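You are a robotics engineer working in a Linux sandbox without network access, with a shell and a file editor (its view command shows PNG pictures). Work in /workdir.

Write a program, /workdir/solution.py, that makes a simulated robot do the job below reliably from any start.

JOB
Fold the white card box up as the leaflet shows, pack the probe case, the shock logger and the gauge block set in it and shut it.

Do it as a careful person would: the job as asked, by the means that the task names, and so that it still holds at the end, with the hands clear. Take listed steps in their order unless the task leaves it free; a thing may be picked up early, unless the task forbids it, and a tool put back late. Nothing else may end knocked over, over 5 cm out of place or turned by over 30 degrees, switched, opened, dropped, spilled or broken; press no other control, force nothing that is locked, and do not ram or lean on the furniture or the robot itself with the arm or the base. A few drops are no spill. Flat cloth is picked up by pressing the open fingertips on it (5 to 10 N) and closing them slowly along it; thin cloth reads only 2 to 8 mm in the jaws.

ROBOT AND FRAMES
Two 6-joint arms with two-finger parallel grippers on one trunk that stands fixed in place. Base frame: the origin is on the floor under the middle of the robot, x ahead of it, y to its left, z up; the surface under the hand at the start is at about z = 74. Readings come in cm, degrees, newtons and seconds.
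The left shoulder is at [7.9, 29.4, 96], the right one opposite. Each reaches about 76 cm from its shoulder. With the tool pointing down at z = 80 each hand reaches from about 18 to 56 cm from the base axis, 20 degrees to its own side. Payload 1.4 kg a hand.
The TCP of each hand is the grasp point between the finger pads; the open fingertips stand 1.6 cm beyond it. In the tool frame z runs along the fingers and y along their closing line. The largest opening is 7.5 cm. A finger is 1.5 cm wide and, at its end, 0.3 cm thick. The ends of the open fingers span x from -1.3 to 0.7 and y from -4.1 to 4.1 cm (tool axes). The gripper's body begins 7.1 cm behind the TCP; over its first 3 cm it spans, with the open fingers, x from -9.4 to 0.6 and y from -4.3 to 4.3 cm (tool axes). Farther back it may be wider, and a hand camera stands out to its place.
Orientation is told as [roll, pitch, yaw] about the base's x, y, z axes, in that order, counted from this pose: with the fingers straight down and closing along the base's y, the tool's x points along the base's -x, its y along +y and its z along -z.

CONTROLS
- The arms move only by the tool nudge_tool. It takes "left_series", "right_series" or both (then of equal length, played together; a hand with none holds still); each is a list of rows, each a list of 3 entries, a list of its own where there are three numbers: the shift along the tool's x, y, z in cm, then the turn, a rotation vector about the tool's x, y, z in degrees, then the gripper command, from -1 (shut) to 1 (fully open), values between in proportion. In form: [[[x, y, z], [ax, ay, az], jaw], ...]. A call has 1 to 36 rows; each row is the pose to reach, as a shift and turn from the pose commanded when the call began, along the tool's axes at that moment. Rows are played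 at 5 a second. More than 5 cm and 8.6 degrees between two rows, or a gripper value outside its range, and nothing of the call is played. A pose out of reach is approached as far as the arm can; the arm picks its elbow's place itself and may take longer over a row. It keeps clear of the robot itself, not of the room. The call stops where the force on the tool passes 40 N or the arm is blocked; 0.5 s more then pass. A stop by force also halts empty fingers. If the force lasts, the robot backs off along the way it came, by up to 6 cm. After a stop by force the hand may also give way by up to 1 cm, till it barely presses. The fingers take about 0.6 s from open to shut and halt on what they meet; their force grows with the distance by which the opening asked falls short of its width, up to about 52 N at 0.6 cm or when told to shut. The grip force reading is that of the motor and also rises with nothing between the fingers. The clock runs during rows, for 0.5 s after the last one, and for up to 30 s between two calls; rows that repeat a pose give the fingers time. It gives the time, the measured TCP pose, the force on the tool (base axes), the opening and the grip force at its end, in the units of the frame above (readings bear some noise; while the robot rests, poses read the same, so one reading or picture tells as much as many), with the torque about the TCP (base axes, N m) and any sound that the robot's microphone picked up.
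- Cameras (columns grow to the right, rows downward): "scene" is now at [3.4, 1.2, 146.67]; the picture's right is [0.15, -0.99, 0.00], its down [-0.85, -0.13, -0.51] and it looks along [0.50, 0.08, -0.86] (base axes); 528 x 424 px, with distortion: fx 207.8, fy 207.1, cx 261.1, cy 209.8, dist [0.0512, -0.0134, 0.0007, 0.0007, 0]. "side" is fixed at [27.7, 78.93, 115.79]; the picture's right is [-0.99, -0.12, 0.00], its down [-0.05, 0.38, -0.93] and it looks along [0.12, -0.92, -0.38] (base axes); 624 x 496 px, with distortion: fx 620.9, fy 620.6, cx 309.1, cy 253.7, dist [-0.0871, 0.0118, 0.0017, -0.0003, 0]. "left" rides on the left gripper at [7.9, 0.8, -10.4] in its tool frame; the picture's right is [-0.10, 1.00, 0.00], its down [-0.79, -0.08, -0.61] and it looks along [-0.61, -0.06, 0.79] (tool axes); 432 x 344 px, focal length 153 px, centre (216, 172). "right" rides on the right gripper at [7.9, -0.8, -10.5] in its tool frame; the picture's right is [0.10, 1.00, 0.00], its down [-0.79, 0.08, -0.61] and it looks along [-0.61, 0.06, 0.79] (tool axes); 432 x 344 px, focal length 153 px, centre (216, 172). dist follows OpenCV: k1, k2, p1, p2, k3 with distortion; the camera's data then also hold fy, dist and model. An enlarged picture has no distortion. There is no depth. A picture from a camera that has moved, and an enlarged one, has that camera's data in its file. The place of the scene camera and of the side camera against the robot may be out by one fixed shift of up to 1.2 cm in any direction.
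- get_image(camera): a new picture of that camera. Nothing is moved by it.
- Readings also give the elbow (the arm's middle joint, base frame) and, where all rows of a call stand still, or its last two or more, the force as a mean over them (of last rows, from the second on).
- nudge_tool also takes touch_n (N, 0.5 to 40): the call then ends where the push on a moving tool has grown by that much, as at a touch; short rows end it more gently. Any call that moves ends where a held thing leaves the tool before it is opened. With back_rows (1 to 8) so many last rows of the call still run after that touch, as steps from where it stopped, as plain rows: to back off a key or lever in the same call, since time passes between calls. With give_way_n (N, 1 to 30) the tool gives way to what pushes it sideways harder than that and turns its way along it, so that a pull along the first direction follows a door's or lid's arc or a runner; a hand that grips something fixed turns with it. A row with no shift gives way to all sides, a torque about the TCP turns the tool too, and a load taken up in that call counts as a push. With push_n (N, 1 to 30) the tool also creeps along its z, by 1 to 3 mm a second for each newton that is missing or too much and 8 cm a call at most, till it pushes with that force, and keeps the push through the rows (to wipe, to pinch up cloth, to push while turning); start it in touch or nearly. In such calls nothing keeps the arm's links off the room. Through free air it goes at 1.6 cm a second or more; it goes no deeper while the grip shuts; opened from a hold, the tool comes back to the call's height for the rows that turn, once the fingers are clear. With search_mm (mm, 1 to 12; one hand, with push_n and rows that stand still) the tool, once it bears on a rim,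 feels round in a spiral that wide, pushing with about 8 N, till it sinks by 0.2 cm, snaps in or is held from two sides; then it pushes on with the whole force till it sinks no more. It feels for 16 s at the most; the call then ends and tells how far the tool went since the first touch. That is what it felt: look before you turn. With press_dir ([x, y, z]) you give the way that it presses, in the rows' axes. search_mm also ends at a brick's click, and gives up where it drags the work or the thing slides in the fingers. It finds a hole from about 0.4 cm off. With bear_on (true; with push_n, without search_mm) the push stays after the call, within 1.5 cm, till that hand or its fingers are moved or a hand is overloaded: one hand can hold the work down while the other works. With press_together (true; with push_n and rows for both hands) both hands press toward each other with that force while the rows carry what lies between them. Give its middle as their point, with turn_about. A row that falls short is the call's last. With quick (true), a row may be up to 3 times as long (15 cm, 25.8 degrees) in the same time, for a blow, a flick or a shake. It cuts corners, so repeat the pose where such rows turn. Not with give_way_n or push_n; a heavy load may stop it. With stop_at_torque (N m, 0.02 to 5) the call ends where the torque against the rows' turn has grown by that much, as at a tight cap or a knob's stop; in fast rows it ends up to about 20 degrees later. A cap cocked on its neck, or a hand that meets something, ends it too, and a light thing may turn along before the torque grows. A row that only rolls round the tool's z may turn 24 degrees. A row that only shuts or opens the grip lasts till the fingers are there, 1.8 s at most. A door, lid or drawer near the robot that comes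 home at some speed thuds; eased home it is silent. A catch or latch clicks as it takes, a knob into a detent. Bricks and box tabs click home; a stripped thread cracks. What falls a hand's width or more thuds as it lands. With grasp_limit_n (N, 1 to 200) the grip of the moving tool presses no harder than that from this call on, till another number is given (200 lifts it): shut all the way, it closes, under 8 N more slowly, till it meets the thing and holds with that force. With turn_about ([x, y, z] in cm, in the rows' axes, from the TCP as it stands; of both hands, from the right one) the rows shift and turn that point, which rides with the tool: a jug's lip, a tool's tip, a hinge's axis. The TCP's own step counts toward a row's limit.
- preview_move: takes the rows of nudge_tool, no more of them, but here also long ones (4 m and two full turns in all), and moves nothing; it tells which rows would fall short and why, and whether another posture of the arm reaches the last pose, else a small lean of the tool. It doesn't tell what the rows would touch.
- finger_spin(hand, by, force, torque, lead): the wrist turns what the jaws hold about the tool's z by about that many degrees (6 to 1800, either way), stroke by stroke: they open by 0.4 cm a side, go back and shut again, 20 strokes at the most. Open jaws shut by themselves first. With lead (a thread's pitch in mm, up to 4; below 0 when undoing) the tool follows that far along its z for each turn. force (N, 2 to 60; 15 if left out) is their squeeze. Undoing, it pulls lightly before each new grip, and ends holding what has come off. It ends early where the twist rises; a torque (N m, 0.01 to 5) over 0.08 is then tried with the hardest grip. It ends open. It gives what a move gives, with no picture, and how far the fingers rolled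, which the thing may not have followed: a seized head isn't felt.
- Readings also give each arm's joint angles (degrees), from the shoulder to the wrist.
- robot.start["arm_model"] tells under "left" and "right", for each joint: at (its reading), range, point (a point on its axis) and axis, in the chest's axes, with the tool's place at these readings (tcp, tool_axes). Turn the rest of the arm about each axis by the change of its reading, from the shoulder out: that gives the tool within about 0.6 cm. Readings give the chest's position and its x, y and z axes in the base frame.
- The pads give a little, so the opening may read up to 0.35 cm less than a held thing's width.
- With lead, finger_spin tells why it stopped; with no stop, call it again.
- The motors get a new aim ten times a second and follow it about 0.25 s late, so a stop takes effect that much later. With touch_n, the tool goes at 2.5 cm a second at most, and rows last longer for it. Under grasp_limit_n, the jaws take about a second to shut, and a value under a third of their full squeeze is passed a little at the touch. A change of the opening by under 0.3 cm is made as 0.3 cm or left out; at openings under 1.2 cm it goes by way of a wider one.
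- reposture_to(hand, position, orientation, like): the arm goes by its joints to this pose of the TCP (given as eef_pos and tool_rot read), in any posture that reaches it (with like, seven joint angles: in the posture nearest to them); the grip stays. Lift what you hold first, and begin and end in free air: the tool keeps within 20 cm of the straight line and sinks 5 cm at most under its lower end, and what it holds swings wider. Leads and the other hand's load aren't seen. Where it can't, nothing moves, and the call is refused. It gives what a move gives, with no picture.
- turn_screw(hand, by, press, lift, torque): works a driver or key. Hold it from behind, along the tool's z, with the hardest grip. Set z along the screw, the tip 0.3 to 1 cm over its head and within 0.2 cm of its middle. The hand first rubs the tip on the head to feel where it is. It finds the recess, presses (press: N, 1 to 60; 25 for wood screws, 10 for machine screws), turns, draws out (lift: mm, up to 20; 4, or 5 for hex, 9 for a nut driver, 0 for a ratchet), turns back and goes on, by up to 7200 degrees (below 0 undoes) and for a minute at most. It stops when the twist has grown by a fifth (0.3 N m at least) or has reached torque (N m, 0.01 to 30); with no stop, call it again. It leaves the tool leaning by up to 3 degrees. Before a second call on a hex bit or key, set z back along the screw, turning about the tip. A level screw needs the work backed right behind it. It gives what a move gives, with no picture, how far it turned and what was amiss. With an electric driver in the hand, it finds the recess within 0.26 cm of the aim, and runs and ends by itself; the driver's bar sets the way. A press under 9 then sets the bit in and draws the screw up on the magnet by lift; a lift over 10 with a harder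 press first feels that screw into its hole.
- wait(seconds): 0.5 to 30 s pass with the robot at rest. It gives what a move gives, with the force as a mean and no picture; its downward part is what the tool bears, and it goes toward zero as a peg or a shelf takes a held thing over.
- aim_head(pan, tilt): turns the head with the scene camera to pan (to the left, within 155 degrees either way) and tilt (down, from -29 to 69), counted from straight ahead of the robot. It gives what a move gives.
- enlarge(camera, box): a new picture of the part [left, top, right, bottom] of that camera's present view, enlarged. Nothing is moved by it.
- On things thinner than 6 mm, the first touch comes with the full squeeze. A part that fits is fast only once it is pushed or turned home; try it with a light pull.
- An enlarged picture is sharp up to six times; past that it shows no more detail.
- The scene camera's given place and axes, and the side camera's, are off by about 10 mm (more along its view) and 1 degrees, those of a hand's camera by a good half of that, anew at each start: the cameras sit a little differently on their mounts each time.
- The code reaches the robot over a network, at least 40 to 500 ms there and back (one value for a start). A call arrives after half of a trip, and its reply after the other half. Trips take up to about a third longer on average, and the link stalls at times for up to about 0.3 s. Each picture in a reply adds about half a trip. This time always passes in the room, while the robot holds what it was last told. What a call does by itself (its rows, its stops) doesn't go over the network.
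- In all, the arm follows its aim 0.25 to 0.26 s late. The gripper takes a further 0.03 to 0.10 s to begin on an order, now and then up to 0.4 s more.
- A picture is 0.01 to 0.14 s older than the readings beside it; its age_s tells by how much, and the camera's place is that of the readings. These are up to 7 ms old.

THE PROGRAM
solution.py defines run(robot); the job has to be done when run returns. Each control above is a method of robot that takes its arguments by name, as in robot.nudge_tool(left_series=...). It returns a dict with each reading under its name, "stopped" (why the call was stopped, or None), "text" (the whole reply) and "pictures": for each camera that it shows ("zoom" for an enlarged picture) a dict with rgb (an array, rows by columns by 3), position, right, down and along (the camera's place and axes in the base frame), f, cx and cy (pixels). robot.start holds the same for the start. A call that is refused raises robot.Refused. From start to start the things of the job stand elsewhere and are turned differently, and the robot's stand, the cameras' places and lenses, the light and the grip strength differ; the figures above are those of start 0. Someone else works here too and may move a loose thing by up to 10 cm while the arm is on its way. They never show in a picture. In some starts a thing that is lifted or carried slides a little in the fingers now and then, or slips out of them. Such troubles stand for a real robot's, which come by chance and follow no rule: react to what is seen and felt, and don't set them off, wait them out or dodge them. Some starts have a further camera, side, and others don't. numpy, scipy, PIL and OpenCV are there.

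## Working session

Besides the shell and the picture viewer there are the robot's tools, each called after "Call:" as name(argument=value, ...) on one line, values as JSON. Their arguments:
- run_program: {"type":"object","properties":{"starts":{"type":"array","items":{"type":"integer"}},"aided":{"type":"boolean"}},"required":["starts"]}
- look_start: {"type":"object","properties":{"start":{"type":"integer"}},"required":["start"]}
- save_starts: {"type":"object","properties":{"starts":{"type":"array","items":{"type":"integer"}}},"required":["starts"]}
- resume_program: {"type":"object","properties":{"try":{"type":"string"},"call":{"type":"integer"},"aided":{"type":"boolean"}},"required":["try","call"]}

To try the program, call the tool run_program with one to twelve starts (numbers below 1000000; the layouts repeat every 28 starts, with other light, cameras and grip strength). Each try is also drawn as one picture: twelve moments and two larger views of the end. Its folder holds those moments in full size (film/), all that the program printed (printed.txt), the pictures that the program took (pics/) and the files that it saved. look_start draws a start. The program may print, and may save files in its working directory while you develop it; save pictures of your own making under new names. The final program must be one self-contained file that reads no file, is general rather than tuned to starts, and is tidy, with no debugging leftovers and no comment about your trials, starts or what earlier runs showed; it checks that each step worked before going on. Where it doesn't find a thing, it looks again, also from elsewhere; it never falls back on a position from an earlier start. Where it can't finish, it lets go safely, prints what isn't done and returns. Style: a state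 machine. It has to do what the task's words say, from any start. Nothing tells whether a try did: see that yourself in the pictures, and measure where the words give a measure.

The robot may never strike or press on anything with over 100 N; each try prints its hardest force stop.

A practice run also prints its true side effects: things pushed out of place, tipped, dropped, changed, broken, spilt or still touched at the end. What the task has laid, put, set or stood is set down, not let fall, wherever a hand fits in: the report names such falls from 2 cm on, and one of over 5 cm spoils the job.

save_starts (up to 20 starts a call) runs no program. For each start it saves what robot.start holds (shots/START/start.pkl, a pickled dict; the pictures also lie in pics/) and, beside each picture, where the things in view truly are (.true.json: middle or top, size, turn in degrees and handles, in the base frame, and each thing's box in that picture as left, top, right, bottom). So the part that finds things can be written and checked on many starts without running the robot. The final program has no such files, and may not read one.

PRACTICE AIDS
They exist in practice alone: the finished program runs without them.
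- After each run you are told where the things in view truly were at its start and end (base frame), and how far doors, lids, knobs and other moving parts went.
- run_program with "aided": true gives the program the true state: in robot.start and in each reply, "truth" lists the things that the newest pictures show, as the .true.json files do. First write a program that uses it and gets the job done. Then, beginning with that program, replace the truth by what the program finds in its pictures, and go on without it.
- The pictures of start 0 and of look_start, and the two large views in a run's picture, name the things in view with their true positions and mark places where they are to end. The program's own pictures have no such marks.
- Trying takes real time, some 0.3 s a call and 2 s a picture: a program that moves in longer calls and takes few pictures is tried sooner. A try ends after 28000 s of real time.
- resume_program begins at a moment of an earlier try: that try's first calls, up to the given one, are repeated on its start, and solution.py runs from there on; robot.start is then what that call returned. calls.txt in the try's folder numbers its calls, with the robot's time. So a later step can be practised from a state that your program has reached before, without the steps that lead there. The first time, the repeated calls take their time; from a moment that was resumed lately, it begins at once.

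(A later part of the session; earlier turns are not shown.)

```bash
cd /workdir && cat src/e_fold.py
```

```text
# ---------------------------------------------------------------- flaps that lie flat

class Straddle:
    """The right hand across a crease: one fingertip pins the card, the other works on the flap."""

    # Place along the crease, width of the flap, side of the camera, pitch, room inside the crease.
    FLAPS = {"side": (-2.5, 4.9, (-1, 0, 0), 0, 5.2), "wing": (-22, 4.07, (-1, 0, 0), 0, 5.2),
             "top": (1.5, 5.23, (0, 1, 0), 10, 3.8), "flap": (3, 4.05, (0, 1, 0), 0, 5.2)}
    PRESS = 18.0

    def __init__(self, rig, name):
        self.rig, self.name, self.arm = rig, name, rig.arms["right"]
        along, self.width, across, self.pitch, self.room = self.FLAPS[name.rstrip("+-")]
        self.out, self.across = vec(*PANELS[name][2], 0), vec(*across)
        self.origin = crease(name)[0] * (1, 1, 0) + along * np.abs(self.across)
        self.outer = np.sign(np.cross(-UP, self.across) @ self.out)

    def pose(self, inset, height, roll, opening):
        tip = self.origin - inset * self.out + (height + 0.2 * sind(max(roll, 0)) + 0.55 * sind(self.pitch)) * UP
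        down = sind(roll) * self.out - cosd(roll) * UP
        return aim(tip, cosd(self.pitch) * down - sind(self.pitch) * self.across, self.across,
                   vec(0, -self.outer * opening / 2, 1.6))

    def extremes(self):
        return [("right", self.pose(OPEN - self.width - 0.7, CARD, -2.3, OPEN), OPEN),
                ("right", self.pose(3.0, CARD, 34, 5.0), 5.0)]

    def pinned(self, inset, roll, opening, jaw, share=0.0):
        """A stop that presses the inner tip down; `share` of the load goes to the outer one."""
        point = vec(0, self.outer * opening * (share - 0.5), 1.6)
        return self.pose(inset, CARD, roll, opening), jaw, -self.PRESS * UP, point

    def inset(self):
        tip = vec(0, -self.outer * self.arm.opening / 2, 1.6)
        return (self.origin - apply(self.rig.local("right"), tip)) @ self.out

    def angle(self):
        """How steeply the flap stands, from its crease to its edge."""
        poses = panel_poses(self.rig.estimate.angles())
        last = "inner" if self.name == "top" else self.name
        edge = apply(inverse(poses[PANELS[self.name][0]]) @ poses[last],
                     self.origin + self.width * self.out + CARD / 2 * UP) - self.origin
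        return max(np.degrees(np.arctan2(edge[2] - CARD / 2, edge @ self.out)), 0.0)

    def hover(self, least=0):
        """Look at the flap; if it was worked on, it may stand at any angle from `least` on.

        A steep flap shows its angle from above, the low top crease only to a slanting look."""
        inset, roll, most = (8.0, 35, 45) if self.name == "top" else (self.room, 0, 115)
        self.rig.travel("right", self.pose(inset, 7.5, roll, OPEN), OPEN, 7.5)
        self.rig.look("right", self.rig.doubts(self.name) and {self.name: np.arange(least, most, 3.0)})

    def stroke(self, least):
        """Straddle the flap, squeeze it down to the opening `least` and roll about the inner tip, once."""
        rig, angle = self.rig, self.angle()
        flat = angle < 4
        reach = self.width * cosd(angle)
        inset = min(4.4, self.room, OPEN - reach - (0.7 if flat else 1.1))
        start = -2.3 if angle < 20 else 0.0
        end, squeeze = (25.0, 18.0) if flat else (38.0, 11.0)
        above = self.pose(inset, 0.8 + self.width * sind(angle), start, OPEN)
        rig.move("right", [(self.pose(inset, 7.5, start, OPEN), OPEN), (above, OPEN)], 2.0)
        rig.trim("right")
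        rig.look("right")
        rig.doubt(self.name)
        down = self.pinned(inset, start, OPEN, OPEN, 0.25 * flat)
        rig.move("right", [(self.pose(inset, CARD, start, OPEN), OPEN), down], 0.8)
        inset = self.inset()
        span = inset + reach
        first = least and least + 0.7
        stops = [(down[0], first, *down[2:]), self.pinned(inset, start, first or span, first, 0.25 * flat)]
        for roll in np.linspace(start, end, int((end - start) / 7.5) + 2)[1:]:
            jaw = np.interp(roll, (start, end), (first, least))
            stops.append(self.pinned(inset, roll, jaw or span - 1.5 * (roll / 38) ** 2, jaw))
        whole = rig.move("right", stops + stops[-1:], 3.0, grasp_limit_n=squeeze)
        if whole and not least and angle > 18 and self.arm.opening > 1:
            inset = self.inset()
            rig.move("right", [self.pinned(inset, end, opening, 0) for opening in (3.5, 2.5) + (1.5,) * 5],
                     3.0, grasp_limit_n=30)
        inset, opening = self.inset(), self.arm.opening
        rig.move("right", [(self.pose(inset, 0.6, end, opening), opening)] * 2
                 + [(self.pose(inset, 0.9, end, OPEN), OPEN)] * 3
                 + [(self.pose(inset + 1.5, 5.0, end * 0.7, OPEN), OPEN)], 3.0)
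        rig.disturb(0.7, 2.0)

    def fold(self, goal, least=0.0):
        """Stroke after stroke, until the flap stays at an angle."""
        self.hover()
        for _ in range(10):
            if self.angle() >= goal:
                return
            first = self.angle()
            self.stroke(least)
            self.hover(max(0, first - 9))
        raise Trouble("the %s does not rise" % self.name)

    def overbend(self, crush, dwell):
        """Push a steep flap over and hold it hard there, so that it springs back to upright only."""
        rig, radius, first = self.rig, self.width - 1.0, self.angle()

        def pushing(angle, force=0.0, slant=0.0, off=0.0):
            roll = np.interp(angle, (80, 125), (0, 6))
            reach, height = (radius * vec(cosd(angle), sind(angle)) + (off + CARD / 2) * vec(sind(angle), -cosd(angle))
                             - OPEN * vec(cosd(roll), sind(roll)))
            return (self.pose(-reach, height + CARD / 2 - 0.2 * sind(roll), roll, OPEN), OPEN,
                    -force * (cosd(slant) * UP + sind(slant) * self.out), vec(0, self.outer * OPEN / 2, 1.6))

        start = pushing(first, off=1.2)[0]
        rig.travel("right", raised(start, 2), OPEN, 7.5)
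        rig.look("right")
        rig.doubt(self.name)
        for ear in riders(self.name)[1:]:
            rig.estimate.expect(ear, -20, 9)
        rig.move("right", [(start, OPEN)] + [pushing(angle, 3 * (angle - first) / (135 - first), 180 - angle)
                                             for angle in np.linspace(first, 135, 6)], 0.7)
        for stop in crush:
            rig.move("right", [pushing(*stop)] * 2, 0.6)
        DBG("crushed")
        rig.wait(dwell)
        rig.move("right", [pushing(angle) for angle in (135, 120, 100, 80)] + [(raised(pushing(70)[0], 4), OPEN)], 1.0)
        rig.disturb(0.3, 1.0)
        self.hover(57)


# ---------------------------------------------------------------- holding the work

def on_card(x, azimuth, lean):
    return leaning(vec(x, 0, CARD), azimuth, lean, azimuth)


def hold(rig, hand, pose, force):
    """Press both fingertips on the card."""
    rig.travel(hand, raised(pose, 7), 6.0)
    rig.look(hand)
    rig.travel(hand, raised(pose, 1.5), 6.0, 0)
    rig.look(hand)
    rig.move(hand, [(pose, 6.0), (pose, 6.0, -force * UP)], 0.8)
    if apply(rig.local(hand), TIP)[2] > 1.6:
        raise Trouble("the %s hand did not get down on the card" % hand)


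def across_front(spot, lean, pitch, point=TIP, along=2.5):
    """Tool pose that closes across the front wall, with `point` at a spot (x, z) of its section."""
    turn = rot((0, 1, 0), lean) @ rot((-1, 0, 0), pitch)
    return aim(vec(spot[0], along, spot[1]), turn @ -UP, turn @ vec(0, 1, 0), point)


def on_front(height):
    return across_front((7.8, height), 0, 25, along=0)


def holds_wall(rig):
    """Whether the left fingers are as far apart as the doubled wall is thick."""
    return 0.5 < rig.arms["left"].opening < 1.3


def grip_front(rig):
    """Take the finished front wall between the left fingers."""
    rig.travel("left", on_front(7), 4.5)
    rig.look("left")
    rig.move("left", [(on_front(2), 4.5)] * 2 + [(on_front(2), 0)] * 3 + [(on_front(2), 0, -6 * UP)], 1.5)
    rig.disturb(0.4, 2)
    if not holds_wall(rig):
        raise Trouble("the front wall is not in the grip")


# ---------------------------------------------------------------- ears

# For each ear: its angle, the camera's azimuth and the tool's lean (slopes in x and y).
EAR_ATTITUDES = {
    "front ear+": ((0, -2, 0.58, 0.22), (35, -35, 0.6, 0.0), (85, 5, 0.95, 0.05), (115, 20, 0.8, 0.0),
                   (155, 25, 0.45, -0.15)),
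    "front ear-": ((0, 8, 0.85, 0.0), (40, 45, 0.8, 0.35), (90, 0, 0.95, 0.1), (115, -20, 0.85, 0.2),
                   (155, -25, 0.55, 0.35)),
    "back ear+": ((0, 15, -0.05, 0.25), (45, 45, -0.2, 0.2), (90, 88, -0.3, 0.0), (120, 80, -0.3, -0.12),
                  (155, 70, -0.25, -0.15)),
    "back ear-": ((-25, 175, -0.25, 0.0), (0, 170, -0.3, -0.15), (45, 135, -0.4, 0.05), (90, 90, -0.3, 0.2),
                  (120, 60, -0.2, 0.25), (155, 30, -0.1, 0.28)),
}


def blade_contact(turn, direction, dip):
    """The point of the shut fingers, from their tip, that leads in a direction, up to a height above it."""
    t = np.linspace(0, 4, 17)
    edges = [np.c_[x, s * y, -t] for x, y in ((0.6 + 0 * t, 0.27 + 0.155 * t), (-0.55 - 0.93 * t, 0.3 + 0 * t))
             for s in (1, -1)]
    points = np.vstack(edges) @ turn.T
    points = points[points[:, 2] <= dip]
    lead = points @ direction
    weights = np.exp((lead - lead.max()) / 0.15)
    middle = weights @ points / weights.sum()
    return middle + direction * (lead.max() - middle @ direction)


def at_ear(rig, name, angle, clearance=0.0):
    """Pose of the shut fingers low against the outer face of an ear that stands at an angle."""
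    end, side = np.sign(PANELS[name][1][0]), 1 if name.endswith("+") else -1
    ear = panel_poses({**rig.estimate.angles(), name: angle})[name]
    rows = np.array(EAR_ATTITUDES[name], float)
    camera, *lean = (np.interp(angle, rows[:, 0], column) for column in rows.T[1:])
    attitude = aim(np.zeros(3), -vec(*lean, 1), heading(camera))
    spot = apply(ear, vec(end * (EAR_X + 4.5), side * (FLOOR_Y + 1.15), -clearance))
    return rigid(None, spot - blade_contact(attitude[:3, :3], ear[:3, 2], 1.2) * (1, 1, 0)) @ attitude


def fold_ear(rig, hand, name, final):
    """Sweep an ear of a standing side inward, and let it set well past square."""
    def pose(angle, clearance=0.0):
        return at_ear(rig, name, angle, clearance)

    unknown = {name: range(-39, 112, 3)}
    if name.startswith("front"):
        unknown[PANELS[name][0]] = range(70, 95, 6)
    rig.travel(hand, raised(pose(rig.angle(name), 1.2), 6), 0, 8)
    rig.look(hand, rig.doubts(name) and unknown)
    rig.doubt(name)
    first = rig.angle(name)
    sweep = [(pose(angle), 0) for angle in np.arange(final, first, -12)[::-1]]
    rig.move(hand, [(raised(pose(first, 1.2), 4), 0), (pose(first, 1.2), 0)] + sweep + [(pose(final, -0.4), 0)], 1.2)
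    DBG(name)
    rig.wait(12)
    rig.move(hand, [(pose(angle), 0) for angle in (125, 105, 90, 78)] + [(raised(pose(75), 7), 0)], 1.5)
    rig.disturb(0.3, 1)
    rig.look(hand, unknown)


# ---------------------------------------------------------------- the front wall

FRONT = ("front", "top", "inner")
# Shapes in which these may come to rest after the lift, and after the roll.
LIFTED = ((50, 41, 4), (20, 26, 3), (1, 14, 2))
ROLLED = ((50, 57, 34), (58, 54, 3), (50, 53, 65), (84, 62, 75), (90, 72, 105))
# Angles of the front wall, its top and the inner wall, and the push on that.
LIFT = ((25, 8, 45, 2), (45, 10, 48, 2), (65, 12, 50, 2), (85, 14, 52, 2.5), (94, 20, 58, 3.5), (94, 28, 64, 4))
# The same angles, the push's lever, the tool's lean, the play behind the front wall, the push and the backing force.
ROLL = ((75, 35, 12, 3.0, 45, 1, 0, 0), (90, 42, 14, 3.0, 45, 1, 2, 0), (91, 58, 26, 3.2, 43, 0.6, 3, 0),
        (91, 68, 32, 3.5, 39, 0.2, 4, 1), (90, 75, 40, 3.7, 33, 0, 4, 2), (90, 80, 50, 3.7, 27, 0, 4, 4),
        (90, 83, 62, 3.7, 20, 0, 4, 5), (90, 85, 75, 3.7, 11, 0, 4, 6))


def on_inner(rig, front, top, inner, radius, off=0.0):
    """Place (x, z) on the inner wall's outer face, and the way that a push there goes."""
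    pose = panel_poses({**rig.estimate.angles(), "front": front, "top": top, "inner": inner})["inner"]
    return apply(pose, vec(INNER_X + radius, 0, -off))[[0, 2]], pose[:3, 2]


def watch_front(rig, shapes):
    """Find out in which of these shapes (angles of front wall, top and inner wall) the front has come to rest."""
    rig.travel("left", across_front((16, 10.5), 30, 20), OPEN, 0)
    rig.tell("left", FRONT, shapes)


def lift_front(rig):
    """Push the front wall up by its raised inner wall, and bend that level."""
    def stop(spot, push=np.zeros(3)):
        return across_front(spot, 45, 20), 0, push

    rig.travel("left", stop((20.5, 8))[0], 0)
    rig.look("left")
    rig.doubt(*FRONT)
    rig.move("left", [stop((20, 3.5))])
    rig.trim("left")
    rig.move("left", [stop((19, 1.3)), stop((16.8, 1.3), vec(-1, 0, 0.7)), stop((15.4, 2.6), vec(-1.5, 0, 1))], 0.8)
    for *angles, force in LIFT:
        spot, way = on_inner(rig, *angles, 3.2, 0.25)
        rig.move("left", [stop(spot, force * way)], 0.8)
    DBG("lifted")
    rig.wait(2)
    rig.move("left", [stop((6.5, 8)), stop((10, 9.5))], 1.5)
    rig.disturb(0.2, 0.7)
    watch_front(rig, LIFTED)


def roll_front(rig):
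    """Roll the inner wall over the ears with one fingertip, backed by the other, and squeeze the two flat."""
    def rolling(front, top, inner, lever, lean, off, press, backing):
        spot, way = on_inner(rig, front, top, inner, lever)
        outward = vec(sind(front), -cosd(front))
        depth = (vec(FLOOR_X, CARD / 2) - spot) @ outward + CARD / 2 + off
        opening = max(depth / (vec(cosd(lean), -sind(lean)) @ outward), 0.8)
        tip = vec(0, -opening / 2, 1.6)
        return across_front(spot, lean, 20, tip), opening, press * way - vec(backing, 0, 0), tip

    def low(lean, opening, down):
        return across_front((7.8 - 0.15 * opening, 1.6), lean, 20), opening, vec(-3, 0, -down)

    spot = on_inner(rig, *map(rig.angle, FRONT), 2.6)[0]
    start = across_front(spot, 45, 20, vec(0, -2, 1.6))
    rig.travel("left", rigid(None, (3, 0, 2)) @ start, 4.0, 0)
    rig.doubt(*FRONT)
    rig.move("left", [(rigid(None, (2, 0, 0)) @ start, 4.0), (start, 4.0)], 0.8)
    for step in ROLL:
        rig.move("left", [rolling(*step)] * 2, 0.6)
        DBG("roll %d" % (step[1] + step[2]))
    for down in (2, 7, 7):
        rig.move("left", [low(3, 2.7, down)] * 4 + [low(0, 1.3, 0)] * 4 + [low(0, 0, 0)] * 5, 0.8)
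        DBG("squeezed")
        if rig.arms["left"].opening > 1.25:
            rig.move("left", [low(lean, 0, 0) for lean in (-5, 10, -5, 10, 0) for _ in range(3)], 0.8)
            DBG("rocked hard")
        if rig.arms["left"].opening < 1.25:
            break
    return holds_wall(rig)


def seat_tabs(rig):
    """From the squeeze: keep the inner wall against the ears with one pad, and draw it down until its tabs click."""
    held, shut = rig.local("left"), rig.arms["left"].opening
    loose = rigid(None, (0.5, 0, 0)) @ held
    for outward in (5, 8, 3):
        rig.move("left", [(held, 0, vec(outward, 0, 0))] * 3 + [(loose, shut + 1, vec(outward, 0, 0))] * 4, 0.8)
        DBG("loose")
        rig.move("left", [(loose, shut + 1, vec(outward, 0, -down)) for down in (4, 8, 12) for _ in range(3)], 0.8)
        DBG("drawn")
        if rig.clicks >= 2:
            return True
        rig.move("left", [(loose, shut + 1)] * 2 + [(held, 0)] * 5, 0.8)
    return False


def regrip_front(rig):
    """Squeeze a doubled wall that has stayed down without its tabs being home. True if it lies flat."""
    low = across_front((7.8, 1.8), 0, 20)
    rig.travel("left", raised(low, 5.5), 4, 8)
    rig.look("left")
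    rig.doubt(*FRONT)
    rig.move("left", [(low, 4)] * 2 + [(low, 0)] * 5, 1.5)
    return holds_wall(rig)


def press_top(rig):
    """Press the top of the doubled wall down with both fingertips, to bring its tabs home."""
    top = leaning(vec(7.6, 0, 5.4), 0, 5, 0)
    rig.travel("left", raised(top, 2), 3.0, 8)
    rig.look("left")
    rig.move("left", [(top, 3.0, -force * UP) for force in (0, 4, 8, 12, 16, 20) for _ in range(3)], 0.6)
    DBG("pressed")
    rig.let_go("left")
```

```bash
cd /workdir && cat src/f_lid.py src/g_place.py
```

```text
# ---------------------------------------------------------------- the lid

LID = ("back", "lid", "flap")
# Shapes in which these may come to rest: with the back wall raised, with the flap inside, with the flap outside.
RAISED = ((43, 6), (25, 4), (8, 3))
SHUT = ((88, 93, 88), (88, 75, 95))
AJAR = ((85, 53, 62), (52, 52, 58), (44, 20, 65))
# Lean and depth of the finger that leads the flap in, and the lid's angle, as it leaves and the lid follows it down.
FOLLOW = ((25, 1, 82), (33, 0.9, 83), (40, 0.6, 85), (45, 0.2, 86), (45, -0.8, 86))


def on_lid(rig, back, lid, radius, off=0.3):
    """A spot on the middle line of the lid's outer face, and the way that a push there goes."""
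    pose = panel_poses({**rig.estimate.angles(), "back": back, "lid": lid})["lid"]
    return apply(pose, vec(LID_X - radius, 0, -off)), pose[:3, 2]


def at_flap(rig, back, lid, clear=0.0):
    flap = panel_poses({**rig.estimate.angles(), "back": back, "lid": lid})["flap"]
    return aim(apply(flap, vec(FLAP_X - 1.8 - clear, 3.0, CARD / 2)), flap[:3, 0], vec(0, 1, 0))


def lift_lid(rig):
    """Take the standing flap and lift the lid by it, far enough to get a finger under it afterwards."""
    rig.travel("right", at_flap(rig, 0, 0, 5), 4)
    rig.look("right")
    rig.doubt("back")
    rig.move("right", [(at_flap(rig, 0, 0), 4)] * 2 + [(at_flap(rig, 0, 0), 0)] * 3, 1.5, grasp_limit_n=20)
    rig.move("right", [(at_flap(rig, *angles), 0, UP) for angles in ((8, 5), (18, 6), (28, 6), (38, 6))], 1.5)
    DBG("lid lifted")
    rig.wait(2)
    rig.move("right", [(at_flap(rig, 28, 4), 0), (at_flap(rig, 18, 0), 0)], 1.5)
    rig.move("right", [(at_flap(rig, 18, 0), 4)] * 3 + [(at_flap(rig, 18, 0, 6), 4)], 2.0, grasp_limit_n=200)
    rig.disturb(0.2, 0.7)
    rig.look("right", {"back": range(0, 46, 3)})


def behind(spot, lean):
    return leaning(spot + vec(0, 3, 0), 147, lean, 57)


def get_behind_lid(rig):
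    """Bring the shut right fingers down beyond the lid's end, to where they can get under it."""
    spot = on_lid(rig, rig.angle("back"), rig.angle("lid"), 13)[0]
    low = vec(spot[0], 0, max(1.5, spot[2] - 3))
    rig.travel("right", behind(vec(low[0] - 5, 0, spot[2] + 9), 20), 0, spot[2] + 9)
    rig.move("right", [(behind(low + vec(-7, 0, 4.5), 55), 0)])
    rig.trim("right")
    rig.move("right", [(behind(low + vec(-5, 0, 1), 55), 0), (behind(low, 55), 0)], 1.5)


def raise_back(rig):
    """Push the lid up from behind until the back wall stands against its ears."""
    get_behind_lid(rig)
    rig.doubt("back", "lid")
    path = [(back, 6) for back in np.linspace(rig.angle("back") + 10, 92, 6)] + [(92, 18)]
    rig.move("right", [(behind(spot, 55), 0, way) for spot, way in (on_lid(rig, *angles, 13) for angles in path)], 1.5)
    DBG("back up")
    rig.wait(8)
    rig.move("right", [(behind(on_lid(rig, back, 0, 13)[0], 55), 0) for back in (80, 65, 50, 38, 28)]
             + [(behind(vec(-33, 0, 11), 45), 0)], 2.0)


def shoehorn(lean, depth):
    """Stop at which the fingers straddle the front wall, the inner one lying on its top as a ramp."""
    opening = (1.1 + sind(lean)) / cosd(lean) + 0.3
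    tip = vec(7.2, 5.25) - depth * vec(sind(lean), cosd(lean))
    return across_front(tip, lean, 20, vec(0, -opening / 2, 1.6), 0.5), opening


def watch_lid(rig, shapes=None):
    """Find out in which shape the lid has come to rest, and give the merit of that. A shut box hides its goods."""
    rig.travel("left", across_front((14, 11.5), 35, 20, along=0.5), OPEN)
    return rig.tell("left", LID, shapes or (AJAR if seen_in_box(rig, "shock logger")[1].sum() > 0.3 else SHUT))


def lid_swing(rig):
    """How far the lid has come from lying flat; 180 degrees when it is shut."""
    return rig.angle("back") + rig.angle("lid")


def against_lid(rig, back, lid, force):
    """Stop at which the right fingers push on the lid's outer face."""
    spot, way = on_lid(rig, back, lid, 11)
    return behind(spot - vec(0, 1.5, 0), np.interp(lid, (0, 90), (55, 35))), 0, force * way


def push_lid(rig, path, step=0.7):
    rig.doubt(*LID)
    rig.move("right", [against_lid(rig, *point) for point in path], step)


def lead_flap_in(rig):
    """Push the lid over with the right hand while a left finger leads its flap inside the front wall."""
    if lid_swing(rig) < 75:
        get_behind_lid(rig)
    else:
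        rig.travel("right", against_lid(rig, 55, 0, 0)[0], 0, 24)
    rig.travel("left", shoehorn(45, -6)[0], 5.5)
    rig.look("left")
    rig.move("left", [(shoehorn(45, 1.0)[0], 5.5)] + [shoehorn(45, 1.0)] * 3, 1.0)
    if apply(rig.local("left"), TIP)[2] > 5.5:
        raise Trouble("the fingers are not astride the front wall")
    push_lid(rig, ((55, 0, 1), (70, 4, 1), (90, 10, 1), (90, 30, 1), (90, 45, 1), (90, 55, 1), (90, 63, 1)), 1.5)
    DBG("ajar")
    rig.move("left", [shoehorn(lean, 1.0) for lean in (35, 25)], 1.0)
    push_lid(rig, ((90, 68, 2), (90, 73, 3), (90, 78, 3), (90, 81, 3), (90, 82, 4)))
    DBG("flap in")
    path = np.vstack([np.linspace(a, b, 5)[1:] for a, b in zip(FOLLOW, FOLLOW[1:])])
    rig.move_both({"left": [shoehorn(lean, depth) for lean, depth, _ in path],
                   "right": [against_lid(rig, 90, lid, 4) for lid in path[:, 2]]})
    DBG("followed")
    rig.move("left", [shoehorn(45, -6)], 0.7)


def press_lid(rig, force):
    """Press the lid home, easing off once to free a flap that has caught, and go back the way that it would open."""
    push_lid(rig, ((90, 90, 3), (90, 85, 0), (90, 80, 0), (90, 80, 0), (90, 90, 3), (90, 90, force)))
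    DBG("lid down")
    rig.wait(2)
    push_lid(rig, ((90, 75, 0), (90, 50, 0), (80, 20, 0)), 2.0)
    rig.disturb(0.5, 2)


# ---------------------------------------------------------------- the goods

GRASP_HEIGHT = 0.75  # of the fingertips over the bottom of the goods
SKIM_HEIGHT = 5.2  # of the fingertips over the table, when carrying one of the goods over the others
CARRY_HEIGHT = 8.7  # the same when crossing the front wall, or when the wrist turns far and swings its load
BERTHS = {"probe case": (-1.0, -5.4), "shock logger": (0.0, -0.4), "gauge block set": (0.0, 5.1)}


def over_goods(place, lean, tilt):
    """Pose that grasps goods at a place (x, y, azimuth), leaning along them and tilted across them."""
    turn = rot(heading(place[2]), tilt) @ rot(heading(place[2] + 90), lean)
    return aim(vec(place[0], place[1], TABLE + 0.4 + GRASP_HEIGHT), turn @ -UP, turn @ heading(place[2]))


def top_of(name, place):
    """Points all over the top of one of the goods."""
    length, width, height = GOODS[name]
    points = list(itertools.product(np.linspace(-0.5, 0.5, 11) * length, np.linspace(-0.5, 0.5, 7) * width, [height]))
    return apply(planar(place[0], place[1], TABLE + CARD, place[2]), points)


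def choose_grasp(rig, name, place, obstacles):
    """The left arm's most upright grasp that is clear of everything: pose (box frame), opening and lean."""
    options = []
    for opening in GOODS[name][1] + vec(2.6, 1.4):
        hulls = [ConvexHull(hull).equations for hull in hand_hulls(opening) + WRIST_HULLS]
        for flip, lean, tilt in itertools.product((0, 180), (30, 38, 22), range(-35, 36, 5)):
            pose = over_goods(place + (0, 0, flip), lean, tilt)
            points = np.vstack([hand_points(raised(pose, lift), opening) for lift in (0, 6)])
            local = apply(inverse(pose), obstacles)
            rooms = (stand_clearance(points).min(), tall_clearance(rig.plan, points).min() - 0.5,
                     min((local @ hull[:, :3].T + hull[:, 3]).max(axis=1).min() for hull in hulls) - 0.3)
            cost = (abs(tilt) + 0.3 * abs(lean - 30) + 4 * (sind(place[2] + flip) < -0.3) - 5 * opening
                    - 40 * np.minimum(rooms, 0).sum())
            options.append((cost, pose, opening, lean))
    ranked = sorted(options, key=lambda option: option[0])
    reached = (option[1:] for option in ranked if rig.reaches("left", [option[1], raised(option[1], 7)], 2))
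    for pose, opening, lean in itertools.islice(reached, 20):
        if rig.allows({"left": rig.journey("left", pose, opening, 8)}):
            return inverse(rig.box()) @ pose, opening, lean
    raise Trouble("the %s lies out of reach" % name)


def spot_goods(rig, name):
    """Where the left hand's camera sees one of the goods, or None."""
    view = rig.picture("left")
    for piece, corners in zip(PIECES, slab_corners(rig.estimate.angles())):
        if piece.panel in FRONT:
            view.hide(view.camera, apply(rig.box(), corners))
    return sight_goods(view, view.camera, name)


def pick(rig, name, place, obstacles):
    """Take one of the goods, which lay at about this place. Gives the lean of the hand along it."""
    for height in (7, 3, 3, 3):
        pose, opening, lean = choose_grasp(rig, name, place, obstacles)
        rig.travel("left", raised(pose, height), opening, 8)
        seen = spot_goods(rig, name)
        if seen is None:
            raise Trouble("the %s is not where it was" % name)
        moved, place = np.linalg.norm(seen[:2] - place[:2]), seen
        if height < 7 and moved < 1:
            break
    pose, opening, lean = choose_grasp(rig, name, place, obstacles)
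    rig.travel("left", raised(pose, 2.5), opening, 8)
    rig.move("left", [(pose, opening)] * 2 + [(pose, 0)] * 3, 1.5, grasp_limit_n=40)
    if rig.arms["left"].opening < 1.4:
        raise Trouble("the %s is not in the grip" % name)
    return lean


def at_berth(name, lean, shift=(0, 0, 0)):
    return leaning(vec(*BERTHS[name], CARD + GRASP_HEIGHT) + shift, 0, lean, 0)


def at_height(pose, height):
    return raised(pose, height - apply(pose, TIP)[2])


def put(rig, name, lean):
    """Carry what the left hand holds low to the box, over its front wall, and set it down in its berth."""
    arm, held = rig.arms["left"], rig.arms["left"].opening
    pose = at_berth(name, lean)
    gate = FLOOR_X + GOODS[name][0] / 2 + 3

    def carry(goal, height):
        for stop in (rig.local("left"), goal):
            rows = rig.journey("left", rig.box() @ at_height(stop, height), 0, 0)
            if not rig.play({"left": rows}, carrying=True) or arm.opening < held - 0.7:
                raise Trouble("the %s slipped from the grip" % name)

    if rig.local("left")[0, 3] > gate + 4:
        carry(rigid(None, (gate, 0, 0)) @ pose, SKIM_HEIGHT if gap(rig.local("left"), pose)[1] < 40 else CARRY_HEIGHT)
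    carry(pose, CARRY_HEIGHT)
    rig.trim("left")
    rig.glance("left")
    rig.move("left", [(at_height(pose, CARRY_HEIGHT), 0), (pose, 0), (pose, 0, -2 * UP)], 1.0, carrying=True)
    DBG("put")
    kept = arm.opening > held - 0.7
    rig.let_go("left", held + 0.7)
    rig.disturb(0.4, 1.5)
    if not kept:
        raise Trouble("the %s slipped from the grip" % name)


def on_table(rig, name):
    """The place (x, y, azimuth) in the base frame of the berth of one of the goods."""
    return np.r_[apply(rig.box(), vec(*BERTHS[name], 0))[:2], azimuth_of(rig.box()[:, 0])]


def seen_in_box(rig, name):
    """Spots (x, y) in the box at which the left hand sees the colour of one of the goods, and their shares of its top."""
    view, size = rig.picture("left"), np.array(GOODS[name])
    camera = inverse(rig.box()) @ view.camera
    mask = cv2.morphologyEx(goods_masks(view.rgb)[name].astype(np.uint8) & view.usable, cv2.MORPH_OPEN, disc(1))
    spots = on_level(view, camera, np.argwhere(mask)[:, ::-1], CARD + size[2])
    spots = spots[np.abs(spots).max(axis=1) < FLOOR_Y + 2]
    areas = ((spots - camera[:3, 3]) @ camera[:3, 2]) ** 3 / (camera[2, 3] - spots[:, 2]) / view.f ** 2
    return spots[:, :2], areas / size[:2].prod()


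def berth_offset(rig, name, play):
    """How far (x, y) one of the goods lies off its berth; None if its colour is not there, give or take `play`."""
    rig.travel("left", at_berth(name, 30, (0, 0, 8)), 5.0, 9)
    rig.look("left")
    spots, shares = seen_in_box(rig, name)
    offsets, size = spots - BERTHS[name], np.array(GOODS[name])
    inside = np.all(np.abs(offsets) < size[:2] / 2 + play * vec(2.5, 1), axis=1)
    DBG("berth %.2f %.2f" % (shares[inside].sum(), shares[~inside].sum()), False)
    if shares[inside].sum() < 0.3 or shares[~inside].sum() > 0.12:
        return None
    low, high = np.percentile(offsets[inside], (0.3, 99.7), axis=0)
    return vec(low[0] + size[0] / 2, (low[1] + high[1]) / 2)


def blocks_flap(name, offset):
    """Whether one of the goods lies where the lid's flap comes down."""
    return BERTHS[name][0] + offset[0] + GOODS[name][0] / 2 > 6.1


def reseat(rig, name, offset):
    """Take hold of one of the goods that lies off its berth, and move it there."""
    grasp, goal = at_berth(name, 30, (offset[0] / 2, offset[1], 0)), at_berth(name, 30, (-offset[0] / 2, 0, 0.2))
    opening = GOODS[name][1] + 1.2
    rig.move("left", [(raised(grasp, 6), opening), (grasp, opening)] + [(grasp, 0)] * 4
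             + [(raised(grasp, 0.4), 0), (goal, 0), (goal, 0, -2 * UP)], 1.0, grasp_limit_n=40)
    rig.let_go("left", opening - 0.5)
    rig.disturb(0.4, 1.5)


# ---------------------------------------------------------------- where the blank has to lie

HOLD_SIDES = on_card(16, 20, 25)
HOLD_FRONT = on_card(-5.5, 180, 37)
HOLD_LID = on_card(2, 0, 33)
BEST_PLACE = planar(40, -11.5, TABLE, 90)


def hand_points(pose, opening):
    return apply(pose, np.vstack(hand_hulls(opening) + WRIST_HULLS))


def stand_clearance(points):
    """How far points (base frame) are from the room that the robot keeps round its own stand."""
    return np.maximum(points[..., 0] - 20, points[..., 2] - 92)


def tall_clearance(plan, points):
    """How far points (base frame) are from things other than the tray, which lean away as seen from the head."""
    return plan.clearance("tall", points) + 0.45 * (points[..., 2] - TABLE)


def demands(rig, step):
    """The far-flung (hand, pose, opening) of a step, and how much the left and the right arm's posture matter."""
    if step in ("side+", "side-"):
        return Straddle(rig, step).extremes() + [("left", HOLD_SIDES, 6)], (0.3, 0.5)
    if step in EAR_ATTITUDES:
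        hand = "left" if step.startswith("front") else "right"
        poses = [(hand, at_ear(rig, step, angle, 1), 0) for angle in (-20, 40, 90, 150)]
        if hand == "left":
            return poses + [("right", HOLD_FRONT, 6)], (0.7, 0.2)
        return poses + [("left", on_front(2), 1)], (0.4, 0.5)
    if step == "top":
        return Straddle(rig, step).extremes(), (0.2, 0.4)
    if step == "front":
        spots = (((19, 1.3), 45), ((4.5, 5), 45), ((7.8, 1.2), -8))
        return [("left", across_front(spot, lean, 20), 4) for spot, lean in spots] + [("right", HOLD_FRONT, 6)], (1.2, 0.2)
    if step in ("wing+", "wing-", "flap"):
        return Straddle(rig, step).extremes() + [("left", HOLD_LID, 6)], (0.4, 0.6)
    poses = [("right", behind(vec(*spot), lean), 0) for *spot, lean in ((-33, 0, 2.5, 55), (-6, 0, 18, 55), (2, 0, 6, 35))]
    poses += [("left", leaning(vec(0, y, 7), 0, 30, 0), 5) for y in (-5, 5)]
    return poses + [("left", HOLD_LID, 6), ("left", shoehorn(25, 1)[0], 2)], (0.7, 0.5)


def card_points(angles):
    names, points, _ = edge_samples(1.5)
    poses = panel_poses(angles)
    return np.array([apply(poses[name], point) for name, point in zip(names, points)])


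def crowding(rig, places, card, hands, margin):
    """For each place (x, y, yaw): by how much the card and the hands would come too near to anything."""
    def placed(points):
        c, s = cosd(places[:, 2:]), sind(places[:, 2:])
        x, y, z = points.T
        return np.stack(np.broadcast_arrays(places[:, :1] + c * x - s * y, places[:, 1:2] + s * x + c * y, z + TABLE), -1)

    plan, both = rig.plan, np.vstack([card, hands])
    floor = np.c_[rectangle(-FLOOR_X, FLOOR_X, -FLOOR_Y, FLOOR_Y), np.zeros(4)]
    rooms = [plan.clearance("tray", placed(both[both[:, 2] < 1.6])) - 0.3,
             tall_clearance(plan, placed(both)) - 0.5,
             plan.clearance("edge", placed(floor)) - 0.5,
             placed(card)[..., 0] - 12]
    if len(hands):
        rooms.append(stand_clearance(placed(hands)))
    return sum(np.maximum(margin - room.min(axis=1), 0) for room in rooms)


def standing_sides(rig):
    return [name for name in ("side+", "side-") if rig.angle(name) > 68 and not rig.doubts(name)]


def choose_place(rig, step, effort=3.0):
    """A place (x, y, yaw) for the blank during a step that is worth the effort of sliding, or None; and its cost."""
    poses, weights = demands(rig, step)
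    card = card_points(rig.estimate.angles())
    hands = np.vstack([hand_points(pose, opening) for _, pose, opening in poses])
    here = rig.estimate.mean[Estimate.BOX]
    yaws, care, toll = (np.arange(66, 109., 3), 1.0, 0.0) if standing_sides(rig) else (here[2:], 0.5, 0.3)

    def costs(places, margin):
        total = 5 * crowding(rig, places, card, hands, margin) + toll * np.linalg.norm(places[:, :2] - here[:2], axis=1)
        for hand, weight in zip(HANDS, weights):
            base = rig.arms[hand].chain.points[0]
            x, y = (base[:2] - places[:, :2]).T
            c, s = cosd(places[:, 2]), sind(places[:, 2])
            best = apply(inverse(BEST_PLACE), base)
            total += care * weight * np.hypot(c * x + s * y - best[0], c * y - s * x - best[1])
        return total

    def reachable(x, y, yaw):
        return all(rig.reaches(hand, [planar(x, y, TABLE, yaw) @ pose], 2) for hand, pose, _ in poses)

    grid = np.stack(np.meshgrid(np.arange(30, 48.), np.arange(-26, -5.), yaws), -1).reshape(-1, 3)
    goal = next((place for place in grid[np.argsort(costs(grid, 0.8))[:150]] if reachable(*place)), None)
    now, then = costs(np.array([here, here if goal is None else goal]), 0.0)
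    now += 0 if reachable(*here) else 100
    DBG("place %s: %s %.1f -> %s %.1f" % (step, here.round(1), now, goal, then), False)
    return (None, now) if goal is None or now < then + effort else (goal, then + effort)


def detour(rig, start, goal):
    """Places along a way from one place to another that keeps clear of the tray and the leaflet."""
    card, shares = card_points(rig.estimate.angles()), np.linspace(0, 1, 9)[1:, None]
    ways = [start + shares * (goal - start) + np.sin(np.pi * shares) * vec(x, y, 0)
            for x in range(-6, 7, 2) for y in range(-6, 7, 2)]
    return min(ways, key=lambda way: crowding(rig, way, card, np.zeros((0, 3)), 0.5).sum()
               + 0.15 * np.linalg.norm(way[3, :2] - (start + goal)[:2] / 2))


def handle(rig, places, sides):
    """A pose that the right hand can keep through some places, and the side that it is on; else on the flat card."""
    options = [(leaning(vec(*PANELS[side][1], 2.6), 180, lean, 180), side) for side in sides for lean in (0, 15, 30)]
    options = options or [(on_card(x, rig.bearing("right", vec(x, 0, 0))[0] + turn, lean), None)
                          for x in (-1, -21) for turn in (0, 40, -40, 80, -80) for lean in (15, 33)]

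    def lack(option):
        taken = [place @ raised(option[0], lift) for place in places for lift in (6, 0)]
        points = np.vstack([hand_points(each, 4.5) for each in taken])
        room = min(stand_clearance(points).min(), tall_clearance(rig.plan, points).min())
        return max(-room, 0) + 100 * (not rig.reaches("right", taken, 1))

    return min(options, key=lack)


def slide(rig, goal, sides):
    """Slide the blank to a place (x, y, yaw): held by one of these sides, or else under the fingertips."""
    start = rig.estimate.mean[Estimate.BOX]
    way = [planar(x, y, TABLE, yaw) for x, y, yaw in (start, *detour(rig, start, goal))]
    pose, side = handle(rig, way[::4], sides)
    opening, press, lift = (0, 0, 0.3) if side else (4.5, 10, 0)
    rig.travel("right", raised(pose, 6), 4.5)
    rig.look("right")
    if gap(rig.box(), way[0])[0] > 3:
        return
    rig.move("right", [(raised(pose, 1), 4.5), (pose, 4.5)] + [(pose, opening, -press * UP)] * 4, 1.2)
    held, back = rig.local("right"), inverse(rig.box())
    poses = [back @ place @ raised(pose, lift) for place in way]
    rig.move("right", [(b, opening, press * (0.6 * unit((b - a)[:3, 3] + 1e-3) - UP)) for a, b in zip(poses, poses[1:])], 1.0)
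    moved = rig.tool("right") @ inverse(held)
    rig.let_go("right", 4.5, 6)
    rig.estimate.mean[Estimate.BOX] = moved[0, 3], moved[1, 3], azimuth_of(moved[:3, 0])
    rig.disturb(0.5 + 0.05 * np.linalg.norm((goal - start)[:2]), 2 + 0.1 * abs(goal[2] - start[2]))
    rig.look("right", side and rig.angle(side) < 84 and {side: range(70, 99, 2)})
```

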